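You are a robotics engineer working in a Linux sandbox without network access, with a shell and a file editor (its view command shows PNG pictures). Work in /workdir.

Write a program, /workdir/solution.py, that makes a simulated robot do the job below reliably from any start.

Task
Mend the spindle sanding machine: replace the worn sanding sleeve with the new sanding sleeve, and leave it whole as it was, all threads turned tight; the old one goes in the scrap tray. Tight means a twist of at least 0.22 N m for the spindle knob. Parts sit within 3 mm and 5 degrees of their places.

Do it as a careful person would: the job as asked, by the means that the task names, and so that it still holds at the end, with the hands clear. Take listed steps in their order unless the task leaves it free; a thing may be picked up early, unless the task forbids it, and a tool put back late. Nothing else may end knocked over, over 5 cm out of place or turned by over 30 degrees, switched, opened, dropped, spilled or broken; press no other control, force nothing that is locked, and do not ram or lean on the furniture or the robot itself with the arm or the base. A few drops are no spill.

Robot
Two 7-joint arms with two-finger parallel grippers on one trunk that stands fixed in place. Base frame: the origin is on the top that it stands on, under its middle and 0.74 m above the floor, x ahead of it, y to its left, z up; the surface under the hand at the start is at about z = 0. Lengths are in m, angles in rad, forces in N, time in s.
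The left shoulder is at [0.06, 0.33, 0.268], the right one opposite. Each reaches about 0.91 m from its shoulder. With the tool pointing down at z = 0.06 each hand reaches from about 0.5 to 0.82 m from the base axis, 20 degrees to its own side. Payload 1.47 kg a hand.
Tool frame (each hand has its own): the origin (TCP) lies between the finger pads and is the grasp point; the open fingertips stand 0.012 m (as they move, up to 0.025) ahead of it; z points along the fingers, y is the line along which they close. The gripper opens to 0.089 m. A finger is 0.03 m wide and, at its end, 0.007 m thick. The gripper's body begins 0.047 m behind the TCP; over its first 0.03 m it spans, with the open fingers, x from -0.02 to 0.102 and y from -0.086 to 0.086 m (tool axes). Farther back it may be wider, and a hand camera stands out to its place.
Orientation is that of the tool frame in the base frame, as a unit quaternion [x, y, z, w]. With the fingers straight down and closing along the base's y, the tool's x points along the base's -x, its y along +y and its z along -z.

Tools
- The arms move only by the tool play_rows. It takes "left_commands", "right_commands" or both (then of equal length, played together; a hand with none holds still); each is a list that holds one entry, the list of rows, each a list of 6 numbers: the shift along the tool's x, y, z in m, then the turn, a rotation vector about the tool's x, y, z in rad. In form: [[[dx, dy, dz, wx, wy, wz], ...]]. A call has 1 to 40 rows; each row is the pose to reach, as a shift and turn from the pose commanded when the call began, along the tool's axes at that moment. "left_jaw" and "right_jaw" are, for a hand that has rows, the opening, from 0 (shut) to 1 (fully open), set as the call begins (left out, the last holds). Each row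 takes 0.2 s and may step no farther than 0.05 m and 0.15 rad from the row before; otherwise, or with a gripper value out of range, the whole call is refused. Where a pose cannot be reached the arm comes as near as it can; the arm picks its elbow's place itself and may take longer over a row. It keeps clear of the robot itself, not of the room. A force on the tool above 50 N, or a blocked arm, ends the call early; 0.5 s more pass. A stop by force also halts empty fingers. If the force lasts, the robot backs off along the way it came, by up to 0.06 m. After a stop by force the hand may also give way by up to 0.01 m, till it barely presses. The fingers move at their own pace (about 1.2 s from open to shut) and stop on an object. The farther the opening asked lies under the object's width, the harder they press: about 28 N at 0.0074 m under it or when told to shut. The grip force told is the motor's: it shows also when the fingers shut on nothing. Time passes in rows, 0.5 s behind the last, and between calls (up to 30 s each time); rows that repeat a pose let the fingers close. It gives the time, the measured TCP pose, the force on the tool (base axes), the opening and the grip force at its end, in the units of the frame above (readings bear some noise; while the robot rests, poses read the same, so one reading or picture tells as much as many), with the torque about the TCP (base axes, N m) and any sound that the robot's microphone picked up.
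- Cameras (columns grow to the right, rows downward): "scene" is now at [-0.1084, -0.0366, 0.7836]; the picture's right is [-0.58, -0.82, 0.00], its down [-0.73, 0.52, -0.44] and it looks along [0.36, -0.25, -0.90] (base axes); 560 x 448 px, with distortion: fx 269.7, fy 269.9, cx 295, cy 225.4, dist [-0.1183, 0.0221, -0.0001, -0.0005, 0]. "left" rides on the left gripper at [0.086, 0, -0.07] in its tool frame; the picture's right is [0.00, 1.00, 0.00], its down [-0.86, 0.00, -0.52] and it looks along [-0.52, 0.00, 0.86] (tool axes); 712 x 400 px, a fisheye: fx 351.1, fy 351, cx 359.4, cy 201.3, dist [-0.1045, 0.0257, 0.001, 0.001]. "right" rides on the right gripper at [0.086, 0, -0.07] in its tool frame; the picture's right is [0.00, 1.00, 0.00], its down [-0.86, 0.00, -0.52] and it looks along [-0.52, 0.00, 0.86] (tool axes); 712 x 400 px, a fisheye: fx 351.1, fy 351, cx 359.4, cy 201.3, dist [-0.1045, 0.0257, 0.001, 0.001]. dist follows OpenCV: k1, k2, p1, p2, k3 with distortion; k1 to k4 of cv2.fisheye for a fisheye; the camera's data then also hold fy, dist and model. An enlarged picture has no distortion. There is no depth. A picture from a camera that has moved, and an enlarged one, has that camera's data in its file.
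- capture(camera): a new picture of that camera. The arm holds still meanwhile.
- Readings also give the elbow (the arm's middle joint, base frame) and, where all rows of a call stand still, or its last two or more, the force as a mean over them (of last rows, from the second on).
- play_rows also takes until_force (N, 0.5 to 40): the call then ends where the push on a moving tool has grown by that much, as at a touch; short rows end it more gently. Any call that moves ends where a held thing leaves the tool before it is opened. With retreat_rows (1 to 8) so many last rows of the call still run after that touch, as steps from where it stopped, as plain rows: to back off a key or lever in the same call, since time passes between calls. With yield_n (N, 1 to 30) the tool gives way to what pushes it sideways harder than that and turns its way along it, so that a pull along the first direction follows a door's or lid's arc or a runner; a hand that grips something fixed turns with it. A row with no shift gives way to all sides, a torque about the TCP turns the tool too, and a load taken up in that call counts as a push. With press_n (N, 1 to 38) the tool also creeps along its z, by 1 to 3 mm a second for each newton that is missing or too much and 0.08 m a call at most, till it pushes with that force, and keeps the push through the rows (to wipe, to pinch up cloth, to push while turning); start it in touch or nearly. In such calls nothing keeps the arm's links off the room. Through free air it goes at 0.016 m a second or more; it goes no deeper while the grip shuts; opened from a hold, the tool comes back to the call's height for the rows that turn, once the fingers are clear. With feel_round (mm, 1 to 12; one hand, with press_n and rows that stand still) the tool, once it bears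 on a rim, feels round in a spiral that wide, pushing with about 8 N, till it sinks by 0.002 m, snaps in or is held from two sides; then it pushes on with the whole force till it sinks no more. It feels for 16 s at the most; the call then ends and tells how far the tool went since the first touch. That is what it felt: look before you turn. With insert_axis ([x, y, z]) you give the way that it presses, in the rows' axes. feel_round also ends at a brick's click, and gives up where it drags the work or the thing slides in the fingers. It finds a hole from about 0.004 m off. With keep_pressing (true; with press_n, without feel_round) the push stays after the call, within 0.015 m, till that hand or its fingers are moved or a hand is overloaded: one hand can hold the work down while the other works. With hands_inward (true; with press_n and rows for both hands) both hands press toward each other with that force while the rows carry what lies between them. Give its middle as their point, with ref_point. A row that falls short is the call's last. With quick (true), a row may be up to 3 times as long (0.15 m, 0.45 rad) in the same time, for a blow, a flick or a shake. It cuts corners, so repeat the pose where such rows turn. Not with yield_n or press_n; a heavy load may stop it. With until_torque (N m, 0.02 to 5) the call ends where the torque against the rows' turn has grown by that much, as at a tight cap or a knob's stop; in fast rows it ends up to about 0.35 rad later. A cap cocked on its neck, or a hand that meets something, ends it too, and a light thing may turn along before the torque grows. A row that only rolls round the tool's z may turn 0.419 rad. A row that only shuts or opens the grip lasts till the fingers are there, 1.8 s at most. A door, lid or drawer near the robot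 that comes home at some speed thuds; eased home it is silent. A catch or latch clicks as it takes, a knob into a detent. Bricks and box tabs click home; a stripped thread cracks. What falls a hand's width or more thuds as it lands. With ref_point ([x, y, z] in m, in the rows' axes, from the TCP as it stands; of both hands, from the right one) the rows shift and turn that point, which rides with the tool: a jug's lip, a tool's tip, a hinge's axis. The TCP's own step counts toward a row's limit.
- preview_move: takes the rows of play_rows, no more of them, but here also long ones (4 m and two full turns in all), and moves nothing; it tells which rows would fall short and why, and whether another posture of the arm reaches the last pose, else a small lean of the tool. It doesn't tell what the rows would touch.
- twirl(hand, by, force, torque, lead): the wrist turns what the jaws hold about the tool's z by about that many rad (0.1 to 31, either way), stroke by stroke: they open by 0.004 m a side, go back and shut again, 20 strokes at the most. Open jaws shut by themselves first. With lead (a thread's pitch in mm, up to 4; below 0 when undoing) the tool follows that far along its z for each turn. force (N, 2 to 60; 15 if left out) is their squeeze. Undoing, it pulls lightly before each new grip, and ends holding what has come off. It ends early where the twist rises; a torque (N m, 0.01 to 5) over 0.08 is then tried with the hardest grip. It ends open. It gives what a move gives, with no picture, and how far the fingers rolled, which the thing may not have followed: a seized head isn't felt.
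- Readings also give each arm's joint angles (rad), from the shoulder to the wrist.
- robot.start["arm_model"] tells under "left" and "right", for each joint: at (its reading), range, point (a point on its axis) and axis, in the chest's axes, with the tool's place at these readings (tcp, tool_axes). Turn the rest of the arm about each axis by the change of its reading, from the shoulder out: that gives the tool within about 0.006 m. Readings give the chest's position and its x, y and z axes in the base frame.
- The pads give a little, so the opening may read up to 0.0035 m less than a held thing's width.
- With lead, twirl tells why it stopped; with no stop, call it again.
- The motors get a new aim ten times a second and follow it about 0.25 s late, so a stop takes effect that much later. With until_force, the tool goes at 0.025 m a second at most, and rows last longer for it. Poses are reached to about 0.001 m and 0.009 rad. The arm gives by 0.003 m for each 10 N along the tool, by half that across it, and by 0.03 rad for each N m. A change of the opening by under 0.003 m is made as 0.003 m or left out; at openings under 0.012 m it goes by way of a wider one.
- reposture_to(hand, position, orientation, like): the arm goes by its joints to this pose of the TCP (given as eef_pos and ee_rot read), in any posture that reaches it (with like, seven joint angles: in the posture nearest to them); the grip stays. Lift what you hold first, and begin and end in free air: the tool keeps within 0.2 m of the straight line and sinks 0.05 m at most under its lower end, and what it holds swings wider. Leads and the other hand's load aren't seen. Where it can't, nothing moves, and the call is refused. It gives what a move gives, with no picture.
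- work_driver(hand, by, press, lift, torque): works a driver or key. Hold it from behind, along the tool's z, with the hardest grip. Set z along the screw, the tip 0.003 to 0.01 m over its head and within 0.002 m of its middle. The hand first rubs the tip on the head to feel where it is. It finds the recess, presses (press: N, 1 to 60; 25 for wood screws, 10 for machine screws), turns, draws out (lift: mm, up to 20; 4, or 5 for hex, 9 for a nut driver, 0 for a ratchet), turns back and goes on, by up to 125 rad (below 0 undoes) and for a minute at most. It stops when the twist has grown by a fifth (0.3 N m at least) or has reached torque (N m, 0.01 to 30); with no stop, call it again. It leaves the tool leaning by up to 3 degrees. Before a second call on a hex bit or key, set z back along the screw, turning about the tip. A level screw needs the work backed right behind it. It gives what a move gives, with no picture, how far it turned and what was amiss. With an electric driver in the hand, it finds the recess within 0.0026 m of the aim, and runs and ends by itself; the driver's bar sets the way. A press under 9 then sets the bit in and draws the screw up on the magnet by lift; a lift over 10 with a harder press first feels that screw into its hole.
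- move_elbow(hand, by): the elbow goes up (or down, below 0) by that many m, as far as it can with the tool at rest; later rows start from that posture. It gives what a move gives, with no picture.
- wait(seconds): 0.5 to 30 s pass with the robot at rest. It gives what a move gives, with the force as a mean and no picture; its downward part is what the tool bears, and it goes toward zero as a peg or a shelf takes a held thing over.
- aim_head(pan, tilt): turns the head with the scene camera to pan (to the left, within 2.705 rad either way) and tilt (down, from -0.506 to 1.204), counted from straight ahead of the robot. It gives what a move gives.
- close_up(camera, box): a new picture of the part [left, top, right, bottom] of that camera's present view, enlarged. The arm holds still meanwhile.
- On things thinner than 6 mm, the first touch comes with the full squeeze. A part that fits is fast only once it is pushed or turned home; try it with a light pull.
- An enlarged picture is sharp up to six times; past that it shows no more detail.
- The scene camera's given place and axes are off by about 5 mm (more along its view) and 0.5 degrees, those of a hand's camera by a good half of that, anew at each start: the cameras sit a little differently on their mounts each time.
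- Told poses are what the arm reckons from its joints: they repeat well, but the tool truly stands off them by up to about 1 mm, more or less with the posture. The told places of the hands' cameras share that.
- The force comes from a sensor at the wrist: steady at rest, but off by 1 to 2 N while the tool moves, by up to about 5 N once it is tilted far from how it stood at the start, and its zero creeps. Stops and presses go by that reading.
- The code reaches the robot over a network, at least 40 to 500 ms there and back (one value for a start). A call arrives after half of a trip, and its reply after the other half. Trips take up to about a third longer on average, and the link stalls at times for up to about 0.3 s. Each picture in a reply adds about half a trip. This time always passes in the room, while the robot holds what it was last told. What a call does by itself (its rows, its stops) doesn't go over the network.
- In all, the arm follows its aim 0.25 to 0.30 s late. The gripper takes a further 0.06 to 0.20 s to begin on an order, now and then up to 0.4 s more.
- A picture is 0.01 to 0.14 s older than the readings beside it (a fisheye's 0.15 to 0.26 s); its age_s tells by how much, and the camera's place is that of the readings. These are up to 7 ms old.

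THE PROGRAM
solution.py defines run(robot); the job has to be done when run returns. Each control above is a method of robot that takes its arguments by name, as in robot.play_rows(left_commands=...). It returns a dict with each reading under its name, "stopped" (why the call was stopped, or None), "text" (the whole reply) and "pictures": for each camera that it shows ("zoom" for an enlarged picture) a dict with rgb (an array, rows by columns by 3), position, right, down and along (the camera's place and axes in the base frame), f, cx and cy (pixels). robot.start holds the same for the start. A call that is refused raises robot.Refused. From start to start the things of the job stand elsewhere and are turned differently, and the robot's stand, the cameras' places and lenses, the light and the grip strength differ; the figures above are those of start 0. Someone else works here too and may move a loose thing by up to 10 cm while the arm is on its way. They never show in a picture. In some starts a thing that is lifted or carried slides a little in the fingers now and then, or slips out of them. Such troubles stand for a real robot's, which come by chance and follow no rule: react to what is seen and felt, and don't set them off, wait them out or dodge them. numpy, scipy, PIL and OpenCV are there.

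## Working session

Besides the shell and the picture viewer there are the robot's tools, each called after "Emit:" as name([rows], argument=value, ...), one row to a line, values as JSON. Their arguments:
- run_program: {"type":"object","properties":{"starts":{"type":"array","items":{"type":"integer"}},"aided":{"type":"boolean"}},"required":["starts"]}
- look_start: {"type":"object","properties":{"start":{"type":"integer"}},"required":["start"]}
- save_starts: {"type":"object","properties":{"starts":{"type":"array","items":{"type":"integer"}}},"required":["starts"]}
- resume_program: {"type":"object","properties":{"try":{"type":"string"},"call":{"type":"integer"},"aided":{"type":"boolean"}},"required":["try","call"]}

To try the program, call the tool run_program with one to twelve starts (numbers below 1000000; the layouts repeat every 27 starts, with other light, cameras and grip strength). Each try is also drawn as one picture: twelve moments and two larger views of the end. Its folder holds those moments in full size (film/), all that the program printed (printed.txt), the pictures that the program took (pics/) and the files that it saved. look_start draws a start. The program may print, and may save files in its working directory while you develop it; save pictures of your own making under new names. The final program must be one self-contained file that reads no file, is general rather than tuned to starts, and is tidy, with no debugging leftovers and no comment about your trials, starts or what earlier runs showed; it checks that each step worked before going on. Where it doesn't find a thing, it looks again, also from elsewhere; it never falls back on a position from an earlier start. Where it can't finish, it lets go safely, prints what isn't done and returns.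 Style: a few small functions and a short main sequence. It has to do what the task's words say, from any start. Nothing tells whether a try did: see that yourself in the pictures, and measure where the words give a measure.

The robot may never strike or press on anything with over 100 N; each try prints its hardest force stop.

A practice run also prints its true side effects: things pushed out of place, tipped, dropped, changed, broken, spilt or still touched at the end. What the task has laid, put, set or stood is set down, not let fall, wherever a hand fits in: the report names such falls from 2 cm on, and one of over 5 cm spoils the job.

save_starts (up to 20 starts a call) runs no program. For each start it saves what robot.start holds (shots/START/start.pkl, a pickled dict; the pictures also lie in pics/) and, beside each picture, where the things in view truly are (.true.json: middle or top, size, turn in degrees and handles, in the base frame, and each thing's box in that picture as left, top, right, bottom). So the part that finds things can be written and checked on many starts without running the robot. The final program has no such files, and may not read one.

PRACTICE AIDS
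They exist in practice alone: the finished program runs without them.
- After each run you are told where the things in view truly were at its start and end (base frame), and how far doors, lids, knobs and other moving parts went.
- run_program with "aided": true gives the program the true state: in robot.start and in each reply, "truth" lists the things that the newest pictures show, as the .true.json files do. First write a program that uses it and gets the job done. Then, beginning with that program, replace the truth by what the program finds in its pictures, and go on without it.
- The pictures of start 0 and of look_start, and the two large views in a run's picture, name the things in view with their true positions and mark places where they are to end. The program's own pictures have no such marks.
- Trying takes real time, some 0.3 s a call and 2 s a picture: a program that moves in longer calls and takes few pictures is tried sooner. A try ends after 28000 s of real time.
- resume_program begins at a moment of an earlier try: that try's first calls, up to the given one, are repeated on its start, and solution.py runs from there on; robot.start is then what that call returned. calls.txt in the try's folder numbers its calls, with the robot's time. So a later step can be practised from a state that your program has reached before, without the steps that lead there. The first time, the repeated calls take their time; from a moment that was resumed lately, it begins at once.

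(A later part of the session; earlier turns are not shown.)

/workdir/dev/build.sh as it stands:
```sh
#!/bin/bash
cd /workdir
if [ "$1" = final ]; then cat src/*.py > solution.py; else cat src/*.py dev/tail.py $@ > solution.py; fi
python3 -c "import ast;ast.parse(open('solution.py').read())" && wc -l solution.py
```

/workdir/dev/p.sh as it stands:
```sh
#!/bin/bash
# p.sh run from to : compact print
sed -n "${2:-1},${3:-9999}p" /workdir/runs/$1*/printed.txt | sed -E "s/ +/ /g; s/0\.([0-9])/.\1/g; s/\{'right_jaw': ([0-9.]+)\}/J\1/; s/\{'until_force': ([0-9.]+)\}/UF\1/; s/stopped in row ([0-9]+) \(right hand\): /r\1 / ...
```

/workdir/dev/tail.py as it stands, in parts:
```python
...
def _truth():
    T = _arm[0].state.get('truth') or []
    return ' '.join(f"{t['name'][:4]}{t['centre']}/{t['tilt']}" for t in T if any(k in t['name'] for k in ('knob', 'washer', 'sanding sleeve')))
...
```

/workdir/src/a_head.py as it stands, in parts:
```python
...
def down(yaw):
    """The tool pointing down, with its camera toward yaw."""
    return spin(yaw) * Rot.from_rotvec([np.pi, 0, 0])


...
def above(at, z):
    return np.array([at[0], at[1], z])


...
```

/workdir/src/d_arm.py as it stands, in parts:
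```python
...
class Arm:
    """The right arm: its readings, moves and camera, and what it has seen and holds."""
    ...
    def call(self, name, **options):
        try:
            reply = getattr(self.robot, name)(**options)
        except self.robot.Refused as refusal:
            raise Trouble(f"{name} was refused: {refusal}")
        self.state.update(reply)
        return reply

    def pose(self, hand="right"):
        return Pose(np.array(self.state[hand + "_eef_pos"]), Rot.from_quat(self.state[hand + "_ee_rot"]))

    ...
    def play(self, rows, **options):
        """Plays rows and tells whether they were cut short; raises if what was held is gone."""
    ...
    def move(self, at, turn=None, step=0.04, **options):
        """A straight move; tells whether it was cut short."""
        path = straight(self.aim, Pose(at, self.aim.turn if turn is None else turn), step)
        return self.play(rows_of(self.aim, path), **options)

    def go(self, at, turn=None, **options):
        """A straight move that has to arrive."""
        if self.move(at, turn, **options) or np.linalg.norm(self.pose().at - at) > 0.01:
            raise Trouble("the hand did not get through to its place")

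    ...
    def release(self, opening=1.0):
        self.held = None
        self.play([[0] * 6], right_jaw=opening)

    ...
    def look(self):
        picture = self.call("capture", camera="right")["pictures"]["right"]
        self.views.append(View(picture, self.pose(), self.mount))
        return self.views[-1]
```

View /workdir/dev/v.png

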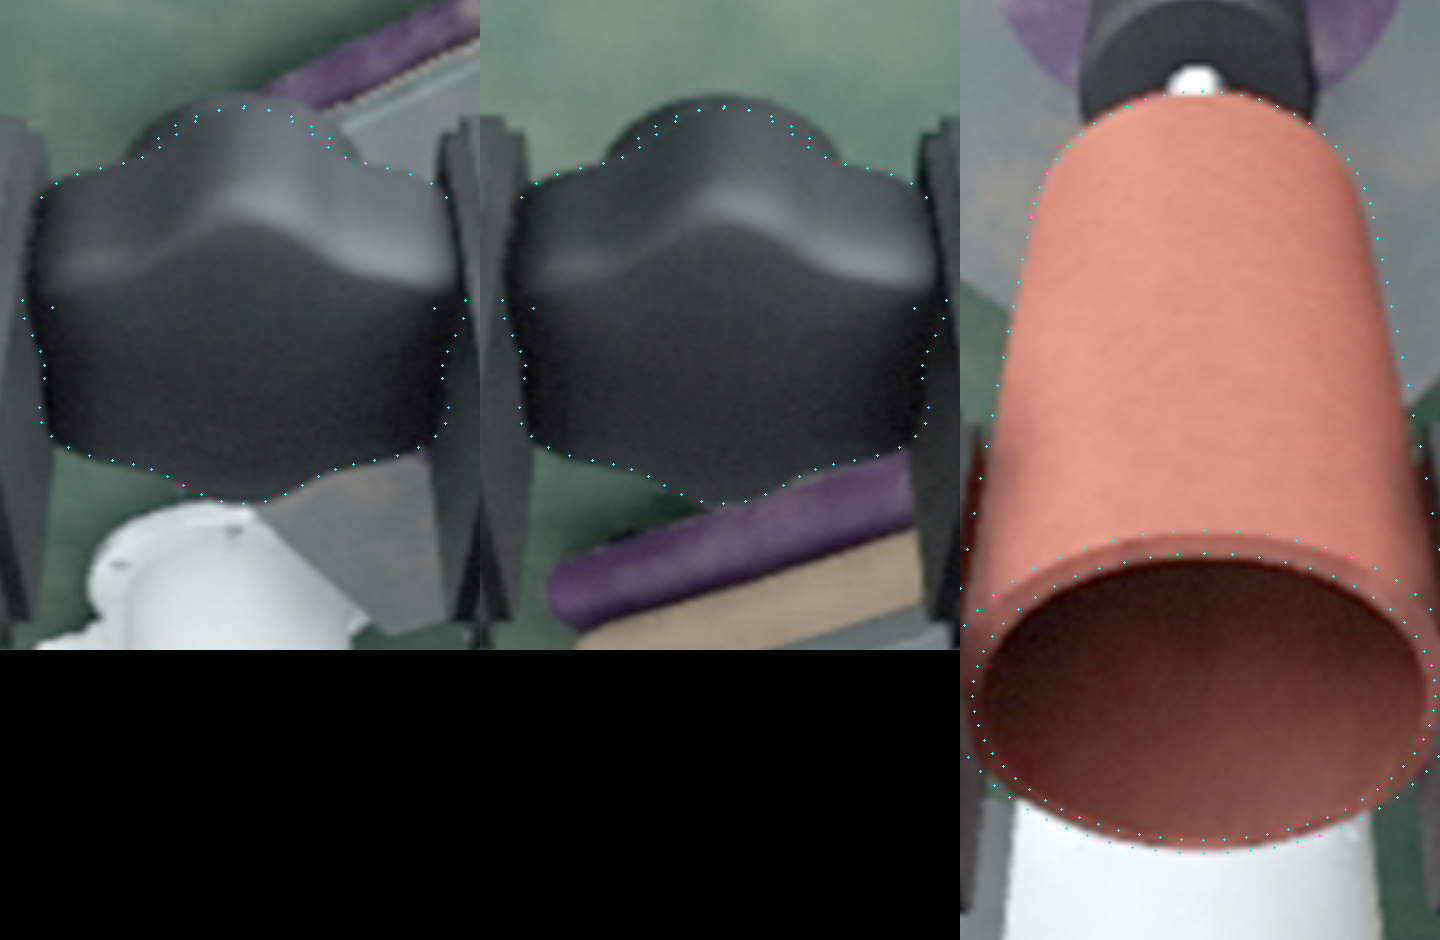

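Emit:
resume_program(try="018_start1", call=165, aided=true)

```text
start 1: the program ran to its end; ended at 353 s after 9 calls; force stops 0; side effects: none; picture: runs/020_start1/film.png
truly, at the start (base frame, m): new sanding sleeve middle [0.198, 0.099, 0.038], turned 176.0 degrees; drum washer middle [0.24, -0.195, 0.149], turned -90.0 degrees; spindle knob middle [0.24, -0.195, 0.166], turned -90.0 degrees; worn sanding sleeve middle [0.24, -0.195, 0.106], turned -90.0 degrees; sleeve tray top [0.225, -0.525, 0.004], turned -88.0 degrees; sander leaflet middle [0.498, -0.185, 0.133], turned -89.0 degrees; spindle sanding machine middle [0.241, -0.195, 0.085], turned -90.0 degrees
truly, at the end (base frame, m): new sanding sleeve middle [0.238, -0.196, 0.106], turned 140.0 degrees; drum washer middle [0.4, -0.471, 0.005], turned -149.0 degrees; spindle knob middle [0.283, 0.031, 0.013], turned 29.0 degrees; worn sanding sleeve middle [0.225, -0.525, 0.042], turned -177.0 degrees; sleeve tray top [0.225, -0.525, 0.004], turned -88.0 degrees; spindle sanding machine middle [0.24, -0.196, 0.085], turned -91.0 degrees; sander leaflet middle [0.498, -0.185, 0.133], turned -89.0 degrees; scrap tray middle [0.225, -0.525, 0.015], turned -88.0 degrees
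  #1 wait0 {'seconds': 0.5} t=334.6 p=[ 0.2381 -0.1963  0.2198] yaw=0.649 z=[-0.002 -0.001] F=[0.5, -0.3, 0.1] T=0.01 w=0.0408 g=26.3  
  #2 play9 {'until_force': 12} t=337.4 p=[ 0.2387 -0.1963  0.207 ] yaw=0.647 z=[0.005 0.004] F=[1.4, 0.9, 3.0] T=0.01 w=0.0408 g=25.3  
  #3 play1 {'right_jaw': 0.49} t=339.2 p=[ 0.2381 -0.1964  0.2049] yaw=0.647 z=[-0.001 -0.004] F=[0.2, -0.4, 0.1] T=0.01 w=0.0439 g=0.0  
  #4 play9 {'until_force': 12} t=342.0 p=[ 0.2382 -0.1965  0.1896] yaw=0.647 z=[-0.001 -0.004] F=[0.4, -0.3, 0.2] T=0.01 w=0.0439 g=0.1  
new [0.238, -0.196, 0.106]/0 drum[0.4, -0.471, 0.005]/0 spin[0.283, 0.031, 0.013]/0 worn[0.225, -0.525, 0.042]/0
  #5 play9 {'until_force': 12} t=344.8 p=[ 0.2379 -0.1961  0.1753] yaw=0.647 z=[-0.001 -0.004] F=[0.4, -0.4, 0.3] T=0.01 w=0.0439 g=0.1  
new [0.238, -0.196, 0.106]/0 drum[0.4, -0.471, 0.005]/0 spin[0.283, 0.031, 0.013]/0 worn[0.225, -0.525, 0.042]/0
  #6 play9 {'until_force': 12} t=347.6 p=[ 0.2379 -0.1961  0.1598] yaw=0.649 z=[-0.001 -0.004] F=[0.2, -0.2, 0.0] T=0.01 w=0.0439 g=0.1  
new [0.238, -0.196, 0.106]/0 drum[0.4, -0.471, 0.005]/0 spin[0.283, 0.031, 0.013]/0 worn[0.225, -0.525, 0.042]/0
  #7 play8 {'until_force': 12} t=350.2 p=[ 0.2381 -0.1967  0.1464] yaw=0.647 z=[-0.001 -0.004] F=[0.5, -0.3, 0.1] T=0.01 w=0.0439 g=0.0  
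new [0.238, -0.196, 0.106]/0 drum[0.4, -0.471, 0.005]/0 spin[0.283, 0.031, 0.013]/0 worn[0.225, -0.525, 0.042]/0
  #8 play6 {'until_force': 12} t=352.5 p=[ 0.2377 -0.1963  0.1369] yaw=0.647 z=[-0.001 -0.004] F=[0.3, -0.4, 0.2] T=0.01 w=0.0439 g=0.1  
new [0.238, -0.196, 0.106]/0 drum[0.4, -0.471, 0.005]/0 spin[0.283, 0.031, 0.013]/0 worn[0.225, -0.525, 0.042]/0
  #9 capture new [0.238, -0.196, 0.106]/0 drum[0.4, -0.471, 0.005]/0 spin[0.283, 0.031, 0.013]/0 worn[0.225, -0.525, 0.042]/0
```

```bash
cd /workdir; cat > dev/x2.py <<'E'


def run(robot):
    arm = Arm(robot); arm.call('wait', seconds=0.5); arm.aim = arm.pose()
    arm.play([[0]*6], right_jaw=0.0422 / 0.089); print(_truth())
    for z in (0.205, 0.19, 0.175, 0.16, 0.147, 0.137):
        arm.move(above(arm.aim.at, z), step=0.002, until_force=12); print(_truth()[:28])
    arm.look()
E
dev/build.sh dev/x2.py
```

```text
775 solution.py
```

Emit:
resume_program(try="018_start1", call=165, aided=true)

```text
start 1: the program ran to its end; ended at 353 s after 9 calls; force stops 0; side effects: none; picture: runs/021_start1/film.png
truly, at the start (base frame, m): new sanding sleeve middle [0.198, 0.099, 0.038], turned 176.0 degrees; drum washer middle [0.24, -0.195, 0.149], turned -90.0 degrees; spindle knob middle [0.24, -0.195, 0.166], turned -90.0 degrees; worn sanding sleeve middle [0.24, -0.195, 0.106], turned -90.0 degrees; sleeve tray top [0.225, -0.525, 0.004], turned -88.0 degrees; sander leaflet middle [0.498, -0.185, 0.133], turned -89.0 degrees; spindle sanding machine middle [0.241, -0.195, 0.085], turned -90.0 degrees
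truly, at the end (base frame, m): new sanding sleeve middle [0.239, -0.196, 0.106], turned 142.0 degrees; drum washer middle [0.4, -0.471, 0.005], turned -149.0 degrees; spindle knob middle [0.283, 0.031, 0.013], turned 29.0 degrees; worn sanding sleeve middle [0.225, -0.525, 0.042], turned -177.0 degrees; sleeve tray top [0.225, -0.525, 0.004], turned -88.0 degrees; spindle sanding machine middle [0.24, -0.196, 0.085], turned -91.0 degrees; sander leaflet middle [0.498, -0.185, 0.133], turned -89.0 degrees; scrap tray middle [0.225, -0.525, 0.015], turned -88.0 degrees
  #1 wait0 {'seconds': 0.5} t=334.6 p=[ 0.2381 -0.1963  0.2198] yaw=0.649 z=[-0.002 -0.001] F=[0.5, -0.3, 0.1] T=0.01 w=0.0408 g=26.3  
  #2 play1 {'right_jaw': 0.47} t=336.4 p=[ 0.2381 -0.1963  0.2197] yaw=0.649 z=[-0.002 -0.001] F=[0.4, -0.4, 0.2] T=0.02 w=0.042 g=0.0  
new [0.239, -0.196, 0.106]/0 drum[0.4, -0.471, 0.005]/0 spin[0.283, 0.031, 0.013]/0 worn[0.225, -0.525, 0.042]/0
  #3 play9 {'until_force': 12} t=339.2 p=[ 0.2382 -0.1964  0.2049] yaw=0.649 z=[-0.002 -0.001] F=[0.3, -0.2, 0.0] T=0.02 w=0.042 g=0.1  
new [0.239, -0.196, 0.106]/0
  #4 play9 {'until_force': 12} t=342.0 p=[ 0.238  -0.1965  0.19  ] yaw=0.649 z=[-0.002 -0.001] F=[0.3, -0.4, 0.0] T=0.01 w=0.042 g=0.1  
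new [0.239, -0.196, 0.106]/0
  #5 play9 {'until_force': 12} t=344.8 p=[ 0.238  -0.1965  0.1752] yaw=0.649 z=[-0.002 -0.001] F=[0.3, -0.4, 0.1] T=0.01 w=0.042 g=0.2  
new [0.239, -0.196, 0.106]/0
  #6 play9 {'until_force': 12} t=347.6 p=[ 0.2376 -0.1961  0.1595] yaw=0.649 z=[-0.002 -0.001] F=[0.2, -0.3, -0.2] T=0.01 w=0.042 g=0.0  
new [0.239, -0.196, 0.106]/0
  #7 play8 {'until_force': 12} t=350.3 p=[ 0.2378 -0.1964  0.1465] yaw=0.649 z=[-0.002 -0.001] F=[0.4, -0.3, 0.0] T=0.01 w=0.042 g=0.1  
new [0.239, -0.196, 0.106]/0
  #8 play6 {'until_force': 12} t=352.5 p=[ 0.2378 -0.1967  0.1372] yaw=0.649 z=[-0.002 -0.001] F=[0.4, -0.2, 0.2] T=0.02 w=0.042 g=0.1  
new [0.239, -0.196, 0.106]/0
  #9 capture new [0.239, -0.196, 0.106]/0 drum[0.4, -0.471, 0.005]/0 spin[0.283, 0.031, 0.013]/0 worn[0.225, -0.525, 0.042]/0
```

```bash
cd /workdir; cat > dev/x2.py <<'E'


def run(robot):
    arm = Arm(robot); arm.call('wait', seconds=0.5); arm.aim = arm.pose()
    for w in (0.043, 0.042, 0.041, 0.039, 0.0):
        arm.play([[0]*6], right_jaw=w / 0.089); arm.call('wait', seconds=1.5); arm.release(0.62)
    arm.play([[0]*6], right_jaw=0.042 / 0.089)
    arm.go(above(arm.aim.at, 0.26)); arm.go(np.array([0.2381, -0.1963, 0.26]), down(0.647)); arm.go(above(arm.aim.at, 0.222), step=0.01); print(_truth()[:28])
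    for z in (0.205, 0.175, 0.15, 0.137):
        arm.move(above(arm.aim.at, z), step=0.002, until_force=12); print(_truth()[:28])
    arm.look()
E
dev/build.sh dev/x2.py
```

```text
778 solution.py
```

Emit:
resume_program(try="018_start1", call=158, aided=true)

```text
start 1: the program ran to its end; ended at 375 s after 25 calls; force stops 0; side effects: none; picture: runs/022_start1/film.png
truly, at the start (base frame, m): new sanding sleeve middle [0.198, 0.099, 0.038], turned 176.0 degrees; drum washer middle [0.24, -0.195, 0.149], turned -90.0 degrees; spindle knob middle [0.24, -0.195, 0.166], turned -90.0 degrees; worn sanding sleeve middle [0.24, -0.195, 0.106], turned -90.0 degrees; sleeve tray top [0.225, -0.525, 0.004], turned -88.0 degrees; sander leaflet middle [0.498, -0.185, 0.133], turned -89.0 degrees; spindle sanding machine middle [0.241, -0.195, 0.085], turned -90.0 degrees
truly, at the end (base frame, m): new sanding sleeve middle [0.199, 0.099, 0.038], turned 177.0 degrees; drum washer middle [0.4, -0.471, 0.005], turned -149.0 degrees; spindle knob middle [0.283, 0.031, 0.013], turned 29.0 degrees; worn sanding sleeve middle [0.225, -0.525, 0.042], turned -177.0 degrees; sleeve tray top [0.225, -0.525, 0.004], turned -88.0 degrees; spindle sanding machine middle [0.24, -0.196, 0.085], turned -91.0 degrees; sander leaflet middle [0.498, -0.185, 0.133], turned -89.0 degrees; scrap tray middle [0.225, -0.525, 0.015], turned -88.0 degrees
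.261 z=[0. 0.] F=[0.6, -0.2, 0.2] T=0.01 w=0.0552 g=0.0  
  #8 play1 {'right_jaw': 0.46} t=333.7 p=[0.1977 0.099  0.0748] yaw=1.261 z=[0. 0.] F=[0.3, -0.2, 0.2] T=0.01 w=0.042 g=2.3  
  #9 wait0 {'seconds': 1.5} t=336.2 p=[0.1977 0.099  0.0748] yaw=1.261 z=[0. 0.] F=[0.4, -0.1, 0.3] T=0.01 w=0.042 g=2.1  
  #10 play1 {'right_jaw': 0.62} t=337.8 p=[0.1977 0.099  0.0747] yaw=1.261 z=[0. 0.] F=[0.4, -0.1, 0.1] T=0.01 w=0.0548 g=0.0  
  #11 play1 {'right_jaw': 0.44} t=339.9 p=[0.1977 0.099  0.0748] yaw=1.261 z=[0. 0.] F=[0.5, -0.2, 0.3] T=0.01 w=0.0415 g=7.8  
  #12 wait0 {'seconds': 1.5} t=342.4 p=[0.1977 0.099  0.0748] yaw=1.261 z=[0. 0.] F=[0.5, -0.2, 0.3] T=0.01 w=0.0415 g=7.4  
  #13 play1 {'right_jaw': 0.62} t=344.1 p=[0.1977 0.099  0.0747] yaw=1.261 z=[0. 0.] F=[0.4, -0.3, 0.1] T=0.02 w=0.0552 g=0.0  
  #14 play1 {'right_jaw': 0.0} t=346.3 p=[0.1977 0.099  0.0749] yaw=1.261 z=[0. 0.] F=[0.3, -0.1, 0.4] T=0.02 w=0.0408 g=25.6  
  #15 wait0 {'seconds': 1.5} t=348.7 p=[0.1977 0.099  0.0749] yaw=1.261 z=[0. 0.] F=[0.4, -0.2, 0.3] T=0.01 w=0.0408 g=25.7  
  #16 play1 {'right_jaw': 0.62} t=350.3 p=[0.1976 0.099  0.0749] yaw=1.261 z=[0. 0.] F=[0.5, -0.1, 0.2] T=0.01 w=0.0548 g=0.0  
  #17 play1 {'right_jaw': 0.47} t=351.7 p=[0.1976 0.099  0.0748] yaw=1.261 z=[0. 0.] F=[0.5, -0.2, 0.2] T=0.01 w=0.042 g=0.0  
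  #18 play6  t=354.0 p=[0.1981 0.0986 0.2598] yaw=1.261 z=[0. 0.] F=[0.4, -0.3, -0.1] T=0.02 w=0.042 g=0.1  
  #19 play9  t=357.6 p=[ 0.2395 -0.1957  0.2602] yaw=0.652 z=[-0.003  0.001] F=[0.3, -0.2, -0.1] T=0.02 w=0.042 g=0.0  
  #20 play5  t=360.4 p=[ 0.2392 -0.1964  0.2222] yaw=0.652 z=[-0.003  0.001] F=[0.4, -0.3, 0.0] T=0.02 w=0.042 g=0.2  
new [0.199, 0.099, 0.038]/0 
  #21 play10 {'until_force': 12} t=363.4 p=[ 0.2387 -0.1963  0.2052] yaw=0.652 z=[-0.003  0.001] F=[0.4, -0.2, 0.0] T=0.02 w=0.042 g=0.1  
new [0.199, 0.099, 0.038]/0 
  #22 play17 {'until_force': 12} t=367.9 p=[ 0.2387 -0.1962  0.1748] yaw=0.652 z=[-0.003  0.001] F=[0.5, -0.2, 0.0] T=0.01 w=0.042 g=0.0  
new [0.199, 0.099, 0.038]/0 
  #23 play14 {'until_force': 12} t=371.7 p=[ 0.2387 -0.1963  0.1506] yaw=0.652 z=[-0.003  0.001] F=[0.4, -0.2, 0.0] T=0.02 w=0.042 g=0.1  
new [0.199, 0.099, 0.038]/0 
  #24 play8 {'until_force': 12} t=374.4 p=[ 0.2388 -0.1964  0.1371] yaw=0.652 z=[-0.003  0.001] F=[0.3, -0.3, -0.1] T=0.02 w=0.042 g=0.0  
new [0.199, 0.099, 0.038]/0 
  #25 capture new [0.199, 0.099, 0.038]/0 drum[0.4, -0.471, 0.005]/0 spin[0.283, 0.031, 0.013]/0 worn[0.225, -0.525, 0.042]/0
```

```bash
cd /workdir; W=150 dev/p.sh 022 | grep -v J.62
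```

```text
 #1 wait0 {'seconds': .5} t=32.5 p=[.1978 .0989 .0749] yaw=1.257 z=[0. 0.] F=[.3, -.1, .1] T=.01 w=.066 
 #2 play1 J.48 t=322.4 p=[.1978 .0989 .0749] yaw=1.260 z=[0. 0.] F=[.5, -.1, .3] T=.01 w=.0428 
 #3 wait0 {'seconds': 1.5} t=324.8 p=[.1978 .0989 .0749] yaw=1.261 z=[0. 0.] F=[.6, -.2, .1] T=.01 w=.0428 
 #5 play1 J.47 t=328.0 p=[.1978 .099 .0748] yaw=1.261 z=[0. 0.] F=[.6, -.1, .3] T=.01 w=.0424 
 #6 wait0 {'seconds': 1.5} t=33.5 p=[.1978 .099 .0748] yaw=1.261 z=[0. 0.] F=[.5, -.1, .2] T=.01 w=.0424 
 #8 play1 J.46 t=333.7 p=[.1977 .099 .0748] yaw=1.261 z=[0. 0.] F=[.3, -.2, .2] T=.01 w=.042 
 #9 wait0 {'seconds': 1.5} t=336.2 p=[.1977 .099 .0748] yaw=1.261 z=[0. 0.] F=[.4, -.1, .3] T=.01 w=.042 
 #11 play1 J.44 t=339.9 p=[.1977 .099 .0748] yaw=1.261 z=[0. 0.] F=[.5, -.2, .3] T=.01 w=.0415 
 #12 wait0 {'seconds': 1.5} t=342.4 p=[.1977 .099 .0748] yaw=1.261 z=[0. 0.] F=[.5, -.2, .3] T=.01 w=.0415 
 #14 play1 J.0 t=346.3 p=[.1977 .099 .0749] yaw=1.261 z=[0. 0.] F=[.3, -.1, .4] T=.02 w=.0408 
 #15 wait0 {'seconds': 1.5} t=348.7 p=[.1977 .099 .0749] yaw=1.261 z=[0. 0.] F=[.4, -.2, .3] T=.01 w=.0408 
 #17 play1 J.47 t=351.7 p=[.1976 .099 .0748] yaw=1.261 z=[0. 0.] F=[.5, -.2, .2] T=.01 w=.042 
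 #18 play6 t=354.0 p=[.1981 .0986 .2598] yaw=1.261 z=[0. 0.] F=[.4, -.3, -.1] T=.02 w=.042 
 #19 play9 t=357.6 p=[ .2395 -.1957 .2602] yaw=.652 z=[-.003 .001] F=[.3, -.2, -.1] T=.02 w=.042 
 #20 play5 t=36.4 p=[ .2392 -.1964 .2222] yaw=.652 z=[-.003 .001] F=[.4, -.3, .0] T=.02 w=.042 
new [.199, .099, .038]/0 
 #21 play10 UF12 t=363.4 p=[ .2387 -.1963 .2052] yaw=.652 z=[-.003 .001] F=[.4, -.2, .0] T=.02 w=.042 
new [.199, .099, .038]/0 
 #22 play17 UF12 t=367.9 p=[ .2387 -.1962 .1748] yaw=.652 z=[-.003 .001] F=[.5, -.2, .0] T=.01 w=.042 
new [.199, .099, .038]/0 
 #23 play14 UF12 t=371.7 p=[ .2387 -.1963 .1506] yaw=.652 z=[-.003 .001] F=[.4, -.2, .0] T=.02 w=.042 
new [.199, .099, .038]/0 
 #24 play8 UF12 t=374.4 p=[ .2388 -.1964 .1371] yaw=.652 z=[-.003 .001] F=[.3, -.3, -.1] T=.02 w=.042 
new [.199, .099, .038]/0 
 #25 capture new [.199, .099, .038]/0 drum[.4, -.471, .005]/0 spin[.283, .031, .013]/0 worn[.225, -.525, .042]/0
```

```bash
cd /workdir; wc -l src/*.py; cat src/a_head.py src/b_parts.py src/c_vision.py
```

```text
   60 src/a_head.py
   72 src/b_parts.py
  157 src/c_vision.py
  115 src/d_arm.py
   93 src/e_find.py
  100 src/f_handle.py
   72 src/g_knob.py
   41 src/h_main.py
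  710 total
"""Replace the worn sleeve of a spindle sander, with the right hand and its camera."""
from collections import namedtuple

import cv2
import numpy as np
from scipy.optimize import least_squares
from scipy.spatial.transform import Rotation as Rot

SHOULDER = np.array([0.06, -0.33])
TABLE_Z, TRAY_Z, STUD_Z, DRUM_Z = 0.068, 0.004, 0.169, 0.143
TRAVEL_Z, CARRY_Z = 0.30, 0.26
PITCH, LOBE = 0.0015, np.pi / 3
TIGHT = 0.34
SEEN = 0.3
LENS = np.array([0.0, -0.037, -0.1042])
UP = np.array([0.0, 0.0, 1.0])
LEVEL = Rot.identity()

Pose = namedtuple("Pose", "at turn")


class Trouble(Exception):
    """A step did not work."""


def spin(angle):
    return Rot.from_rotvec(angle * UP)


def down(yaw):
    """The tool pointing down, with its camera toward yaw."""
    return spin(yaw) * Rot.from_rotvec([np.pi, 0, 0])


def heading(turn):
    return np.arctan2(*turn.apply([1, 0, 0])[1::-1])


def bearing(at):
    return np.arctan2(*(at[:2] - SHOULDER)[::-1])


def wrap(angle, period=2 * np.pi):
    return (angle + period / 2) % period - period / 2


def gap(one, other):
    """The level distance between places."""
    return np.linalg.norm(one[..., :2] - other[..., :2], axis=-1)


def above(at, z):
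    return np.array([at[0], at[1], z])


def grid(centre, half, step):
    ticks = np.arange(-round(half / step), round(half / step) + 1) * step
    return np.stack(np.meshgrid(ticks, ticks, [0.0], indexing="ij"), -1).reshape(-1, 3) + centre


# ---------------------------------------------------------------- the parts
# An edge is a row of samples: point, tangent, the normals of the two faces that meet there,
# and whether it is sharp (seen whenever a face is) or round (seen only as a silhouette).

ANGLES = np.arange(60) * np.pi / 30
CIRCLE = np.c_[np.cos(ANGLES), np.sin(ANGLES), np.zeros(60)]


def rim(radius, z, end, sharp=True, hole=False):
    """The edge round one end (+1 top, -1 bottom) of a body or of its hole; radius may vary with ANGLES."""
    points = CIRCLE * np.reshape(radius, (-1, 1)) + z * UP
    tangents = np.roll(points, -1, 0) - np.roll(points, 1, 0)
    tangents /= np.linalg.norm(tangents, axis=1, keepdims=True)
    face = np.tile(end * UP, (60, 1))
    return np.stack([points, tangents, face, face if hole else np.cross(tangents, UP), face * 0 + sharp], 1)


def flank(radius, z):
    """Samples of the lines along a cylinder, two of which bound it in any view."""
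    return np.stack([CIRCLE * radius + z * UP, CIRCLE * 0 + UP, np.roll(CIRCLE, 1, 0), np.roll(CIRCLE, -1, 0),
                     CIRCLE * 0], 1)[::2]


def skin(*rings):
    """Points where a part's colour is looked for, from (radius, z) pairs."""
    return np.vstack([CIRCLE[::10] * radius + z * UP for radius, z in rings])


# seat is the height of the part's middle on the machine, grip that of the TCP over its middle,
# and blocks are (radius, z) discs that hide what lies behind them.
Part = namedtuple("Part", "name colour edges skin width height seat grip corners blocks", defaults=(0, 0, 0, ()))
STAR = 0.019 + 0.0016 * np.cos(6 * ANGLES)
DISC = Part("machine", "purple", rim(0.0438, 0, 1), skin((0.032, 0), (0.039, 0)), 0.088, 0.0, TABLE_Z,
            blocks=[(0.025, z) for z in np.arange(0.02, 0.12, 0.015)])
TRAY = Part("tray", "yellow", rim(0.065 / np.sum(CIRCLE ** 10, 1) ** 0.1, 0.015, 1), skin((0.035, 0), (0.055, 0.01)),
            0.13, 0.03, corners=4)
NEW = Part("new sleeve", "red",
           np.vstack([rim(r, end * 0.0375, end, hole=r < 0.02) for r in (0.0218, 0.0194) for end in (1, -1)]
                     + [flank(0.0218, z) for z in np.linspace(-0.034, 0.034, 15)]),
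           skin((0.016, -0.028), (0.016, -0.014), (0.016, 0.0)), 0.044, 0.075, 0.1055, 0.0375)
WORN = NEW._replace(name="worn sleeve", colour="tan")
WASHER = Part("washer", "steel",
              np.vstack([edge for end in (1, -1) for edge in (rim(0.0239, end * 0.0045, end),
                                                              rim(0.0055, end * 0.0045, end, hole=True)[::3])]),
              skin((0.011, 0.0045), (0.018, 0.0045)), 0.048, 0.009, 0.1483, 0.021)
KNOB = Part("knob", "black",
            np.vstack([rim(STAR, 0.0103, 1, False), rim(STAR, -0.0007, -1, False), rim(0.011, -0.013, -1, False)[::2]]),
            skin((0.008, 0.006), (0.014, 0.004)), 0.037, 0.026, 0.166, 0.017, 6, [(0.019, 0.0), (0.011, -0.012)])


def unblocked(part, points, eye):
    """Which points the eye sees past the part's blocks; all in the part's frame."""
    clear = np.ones(np.broadcast_shapes(points.shape, eye.shape)[:-1], bool)
    for radius, z in part.blocks:
        share = (z - points[..., 2]) / (eye[..., 2] - points[..., 2] + 1e-9)
        crossing = points[..., :2] + share[..., None] * (eye - points)[..., :2]
        clear &= (np.abs(z - points[..., 2]) < 0.005) | (share < 0) | (np.linalg.norm(crossing, axis=-1) > radius)
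    return clear


def showing(part, eye):
    """Which edge samples show from an eye (or from many) given in the part's frame."""
    points, _, first, second, sharp = part.edges.transpose(1, 0, 2)
    first, second = (eye @ normal.T > np.sum(points * normal, 1) for normal in (first, second))
    return np.where(sharp[:, 0] > 0, first | second, first ^ second) & unblocked(part, points, eye[..., None, :])


def spins(part):
    """The turns about its own axis in which a part looks different."""
    return [spin(np.pi / 3 * step / part.corners) for step in range(6)] if part.corners else [LEVEL]


# ---------------------------------------------------------------- seeing

class View:
    """A picture of the hand's fisheye camera; mount is that camera's error (shift, pitch, roll)."""

    def __init__(self, picture, tool, mount):
        self.picture, self.tool, self.mount = picture, tool, mount
        self.smooth = cv2.GaussianBlur(picture["rgb"].astype(np.float32), (0, 0), 0.8)
        hue, sat, val = cv2.cvtColor(self.smooth, cv2.COLOR_RGB2HSV).transpose(2, 0, 1)
        self.colours = {
            "green": (hue > 95) & (hue < 180) & (sat > 0.1) & (val > 25),
            "purple": (hue > 245) & (hue < 330) & (sat > 0.13),
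            "red": ((hue < 20) | (hue > 350)) & (sat > 0.45),
            "yellow": (hue > 34) & (hue < 62) & (sat > 0.5) & (val > 50),
            "tan": (hue > 10) & (hue < 95) & (sat < 0.6) | (sat < 0.1) & (val > 110),
            "steel": (sat < 0.25) & (val > 70) & ~((hue > 95) & (hue < 165) & (sat > 0.12)),
            "black": (val < 90) & ~((hue > 95) & (hue < 180) & (sat > 0.15) & (val > 40)),
        }

    def camera(self):
        axes = np.column_stack([self.picture[key] for key in ("right", "down", "along")])
        tilt = Rot.from_rotvec([self.mount[3], 0.856 * self.mount[4], 0.516 * self.mount[4]])
        return self.tool.at + axes @ (LENS + self.mount[:3]), axes @ tilt.as_matrix()

    def project(self, points):
        eye, axes = self.camera()
        local = (points - eye) @ axes
        off = np.linalg.norm(local[..., :2], axis=-1) + 1e-12
        bend = np.arctan2(off, local[..., 2])
        bend = bend * np.polyval([*self.picture["dist"][::-1], 1], bend ** 2)
        focal = [self.picture["f"], self.picture["fy"]]
        return local[..., :2] * (bend / off)[..., None] * focal + [self.picture["cx"], self.picture["cy"]]

    def has(self, colour, points):
        return sample(self.colours[colour].astype(np.float32), self.project(points)) > 0.5

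    def rgb_at(self, pixels):
        return sample(self.smooth, pixels, cv2.BORDER_REPLICATE)

    def contrast(self, pixels, way):
        return np.linalg.norm(self.rgb_at(pixels + way) - self.rgb_at(pixels - way), axis=-1)

    def across(self, points, tangents):
        """Pixels of edge points, the directions across the edge there, and pixels per metre."""
        pixels = self.project(points)
        along = self.project(points + 1e-4 * tangents) - pixels
        normals = along[..., ::-1] * [1, -1] / (np.linalg.norm(along, axis=-1, keepdims=True) + 1e-12)
        return pixels, normals, self.picture["f"] / np.linalg.norm(points - self.camera()[0], axis=-1)


def sample(image, pixels, border=cv2.BORDER_CONSTANT):
    """The image's values at any array of pixels."""
    flat = pixels.reshape(-1, 2).astype(np.float32)
    block = np.resize(flat, (len(flat) // 1000 + 1, 1000, 2))
    values = cv2.remap(image, block, None, cv2.INTER_LINEAR, borderMode=border)
    return values.reshape(-1, *image.shape[2:])[:len(flat)].reshape(pixels.shape[:-1] + image.shape[2:])


def scores(view, part, places, turn, slack):
    """How well the part, at each of the places, explains the picture's edges and colours (0 to 1)."""
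    eyes = turn.inv().apply(view.camera()[0] - places)
    which, edge = np.nonzero(showing(part, eyes))
    pixels, normals, scale = view.across(places[which] + turn.apply(part.edges[edge, 0]), turn.apply(part.edges[edge, 1]))
    reach = np.maximum(slack * scale, 1.2)[:, None]
    step, drift = (view.contrast(pixels, reach * way) for way in (normals, normals[:, ::-1] * [1, -1]))
    sharpness = np.maximum(step - drift, 0) / (step + 3 + 0.06 * view.rgb_at(pixels).mean(-1))
    outline = np.bincount(which, sharpness, len(places)) / np.maximum(np.bincount(which, minlength=len(places)), 1)
    clear = unblocked(part, part.skin, eyes[:, None])
    coloured = view.has(part.colour, places[:, None] + turn.apply(part.skin))
    return outline * np.sum(clear & coloured, 1) / np.maximum(np.sum(clear, 1), 1)


def snap(view, part, pose, reach):
    """The part's showing edge points, each with the nearest strong edge of the picture across it."""
    edges = part.edges[showing(part, pose.turn.inv().apply(view.camera()[0] - pose.at))]
    pixels, normals, scale = view.across(pose.at + pose.turn.apply(edges[:, 0]), pose.turn.apply(edges[:, 1]))
    steps = np.linspace(-1, 1, 41)
    line = pixels[:, None] + (normals * np.maximum(reach * scale, 2.0)[:, None])[:, None] * steps[:, None]
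    contrast = view.contrast(line, 0.7 * normals[:, None])
    best = np.argmax(contrast * np.exp(-0.7 * steps ** 2), 1)
    every = np.arange(len(best))
    weight = contrast[every, best] / (contrast[every, best] + 6)
    return edges[:, 0], line[every, best], normals * (weight / scale)[:, None]


def adjust(scene, spread, found=None):
    """The numbers, each within about its spread, with which scene(numbers) best fits the pictures' edges.

    scene gives a list of (view, part, pose); found are edges already matched to it."""
    basis = np.diag(spread)[:, np.flatnonzero(spread)]

    def misses(shares, noise):
        gaps = np.concatenate([np.sum((view.project(pose.at + pose.turn.apply(points)) - pixels) * normals, 1) / noise
                               for (view, _, pose), (points, pixels, normals) in zip(scene(basis @ shares), found)])
        return np.r_[gaps / (1 + gaps ** 2) ** 0.3, 0.5 * shares]

    shares = np.zeros(basis.shape[1])
    for reach in (0.002, 0.001, 0.0006):
        found = found or [snap(*item, reach) for item in scene(basis @ shares)]
        shares, found = least_squares(misses, shares, args=(reach / 3,), max_nfev=15).x, None
    return basis @ shares


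def refine(view, part, pose, spread, axes=LEVEL):
    """The score and the pose fitted to the picture; spread is how far it may shift along and turn about the axes."""
    def moved(by):
        return Pose(pose.at + axes.apply(by[:3]), Rot.from_rotvec(axes.apply(by[3:])) * pose.turn)

    fitted = moved(adjust(lambda by: [(view, part, moved(by))], spread))
    return scores(view, part, fitted.at[None], fitted.turn, 0.0006)[0], fitted


def best_of(view, part, places, turns, slack):
    """The score and pose of the best of all places with all turns."""
    table = np.array([scores(view, part, places, turn, slack) for turn in turns])
    turn, place = np.unravel_index(np.argmax(table), table.shape)
    return table[turn, place], Pose(places[place], turns[int(turn)])


def measure(view, part, at):
    """The score and exact pose of an upright part that stands near a place."""
    _, pose = best_of(view, part, grid(at, 0.012, 0.0015), spins(part), 0.001)
    return refine(view, part, pose, [0.003, 0.003, 0, 0, 0, 0.03 * part.corners])


def on_spindle(view, part, foot):
    """The score and exact pose of a part anywhere along the spindle."""
    places = above(foot, part.seat) + np.arange(-0.003, STUD_Z + part.height / 2 - part.seat, 0.001)[:, None] * UP
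    _, pose = best_of(view, part, places, spins(part), 0.001)
    return refine(view, part, pose, [0.0001, 0.0001, 0.003, 0, 0, 0.03 * part.corners])


def in_hand(view, part, width):
    """The score and pose of a held part, which the pads squeeze and hide, and which may have slid or tipped."""
    edges, tool = part.edges.copy(), view.tool
    edges[:, 0, 1] *= min(1.0, (width + 0.0012) / part.width)
    part = part._replace(edges=edges[(np.abs(edges[:, 0, 1]) < 0.36 * part.width) | (edges[:, 0, 2] < -0.02)])
    slides = tool.turn.apply(grid(np.zeros(3), 0.015, 0.0015)[:, [0, 2, 1]])
    turns = [tool.turn * Rot.from_euler("xy", [np.pi, tip]) for tip in np.radians(np.arange(-20, 21, 5))]
    _, pose = best_of(view, part, tool.at + tool.turn.apply(part.grip * UP) + slides, turns, 0.001)
    return refine(view, part, pose, [0.003, 0.0003, 0.003, 0, 0.03, 0], tool.turn)


BENCH = grid([0.3, -0.2, 0.0], 0.65, 0.005)
BENCH = BENCH[(gap(BENCH, SHOULDER) > 0.1) & (gap(BENCH, SHOULDER) < 0.72) & (BENCH[:, 0] > -0.15)]


def search(view, part):
    """The score and rough pose of a thing anywhere in the picture."""
    places = BENCH + (TABLE_Z if part is DISC else part.height / 2) * UP
    places = places[np.mean(view.has(part.colour, places[:, None] + part.skin[::2]), 1) > 0.3]
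    if part is not DISC:
        around = places[:, None] * [1, 1, 0] + CIRCLE[::4] * (part.width / 2 + 0.02)
        places = places[np.mean(view.has("green", around) | view.has("yellow", around), 1) > 0.3]
    return best_of(view, part, places, spins(part), 0.003) if len(places) else (0.0, None)
```

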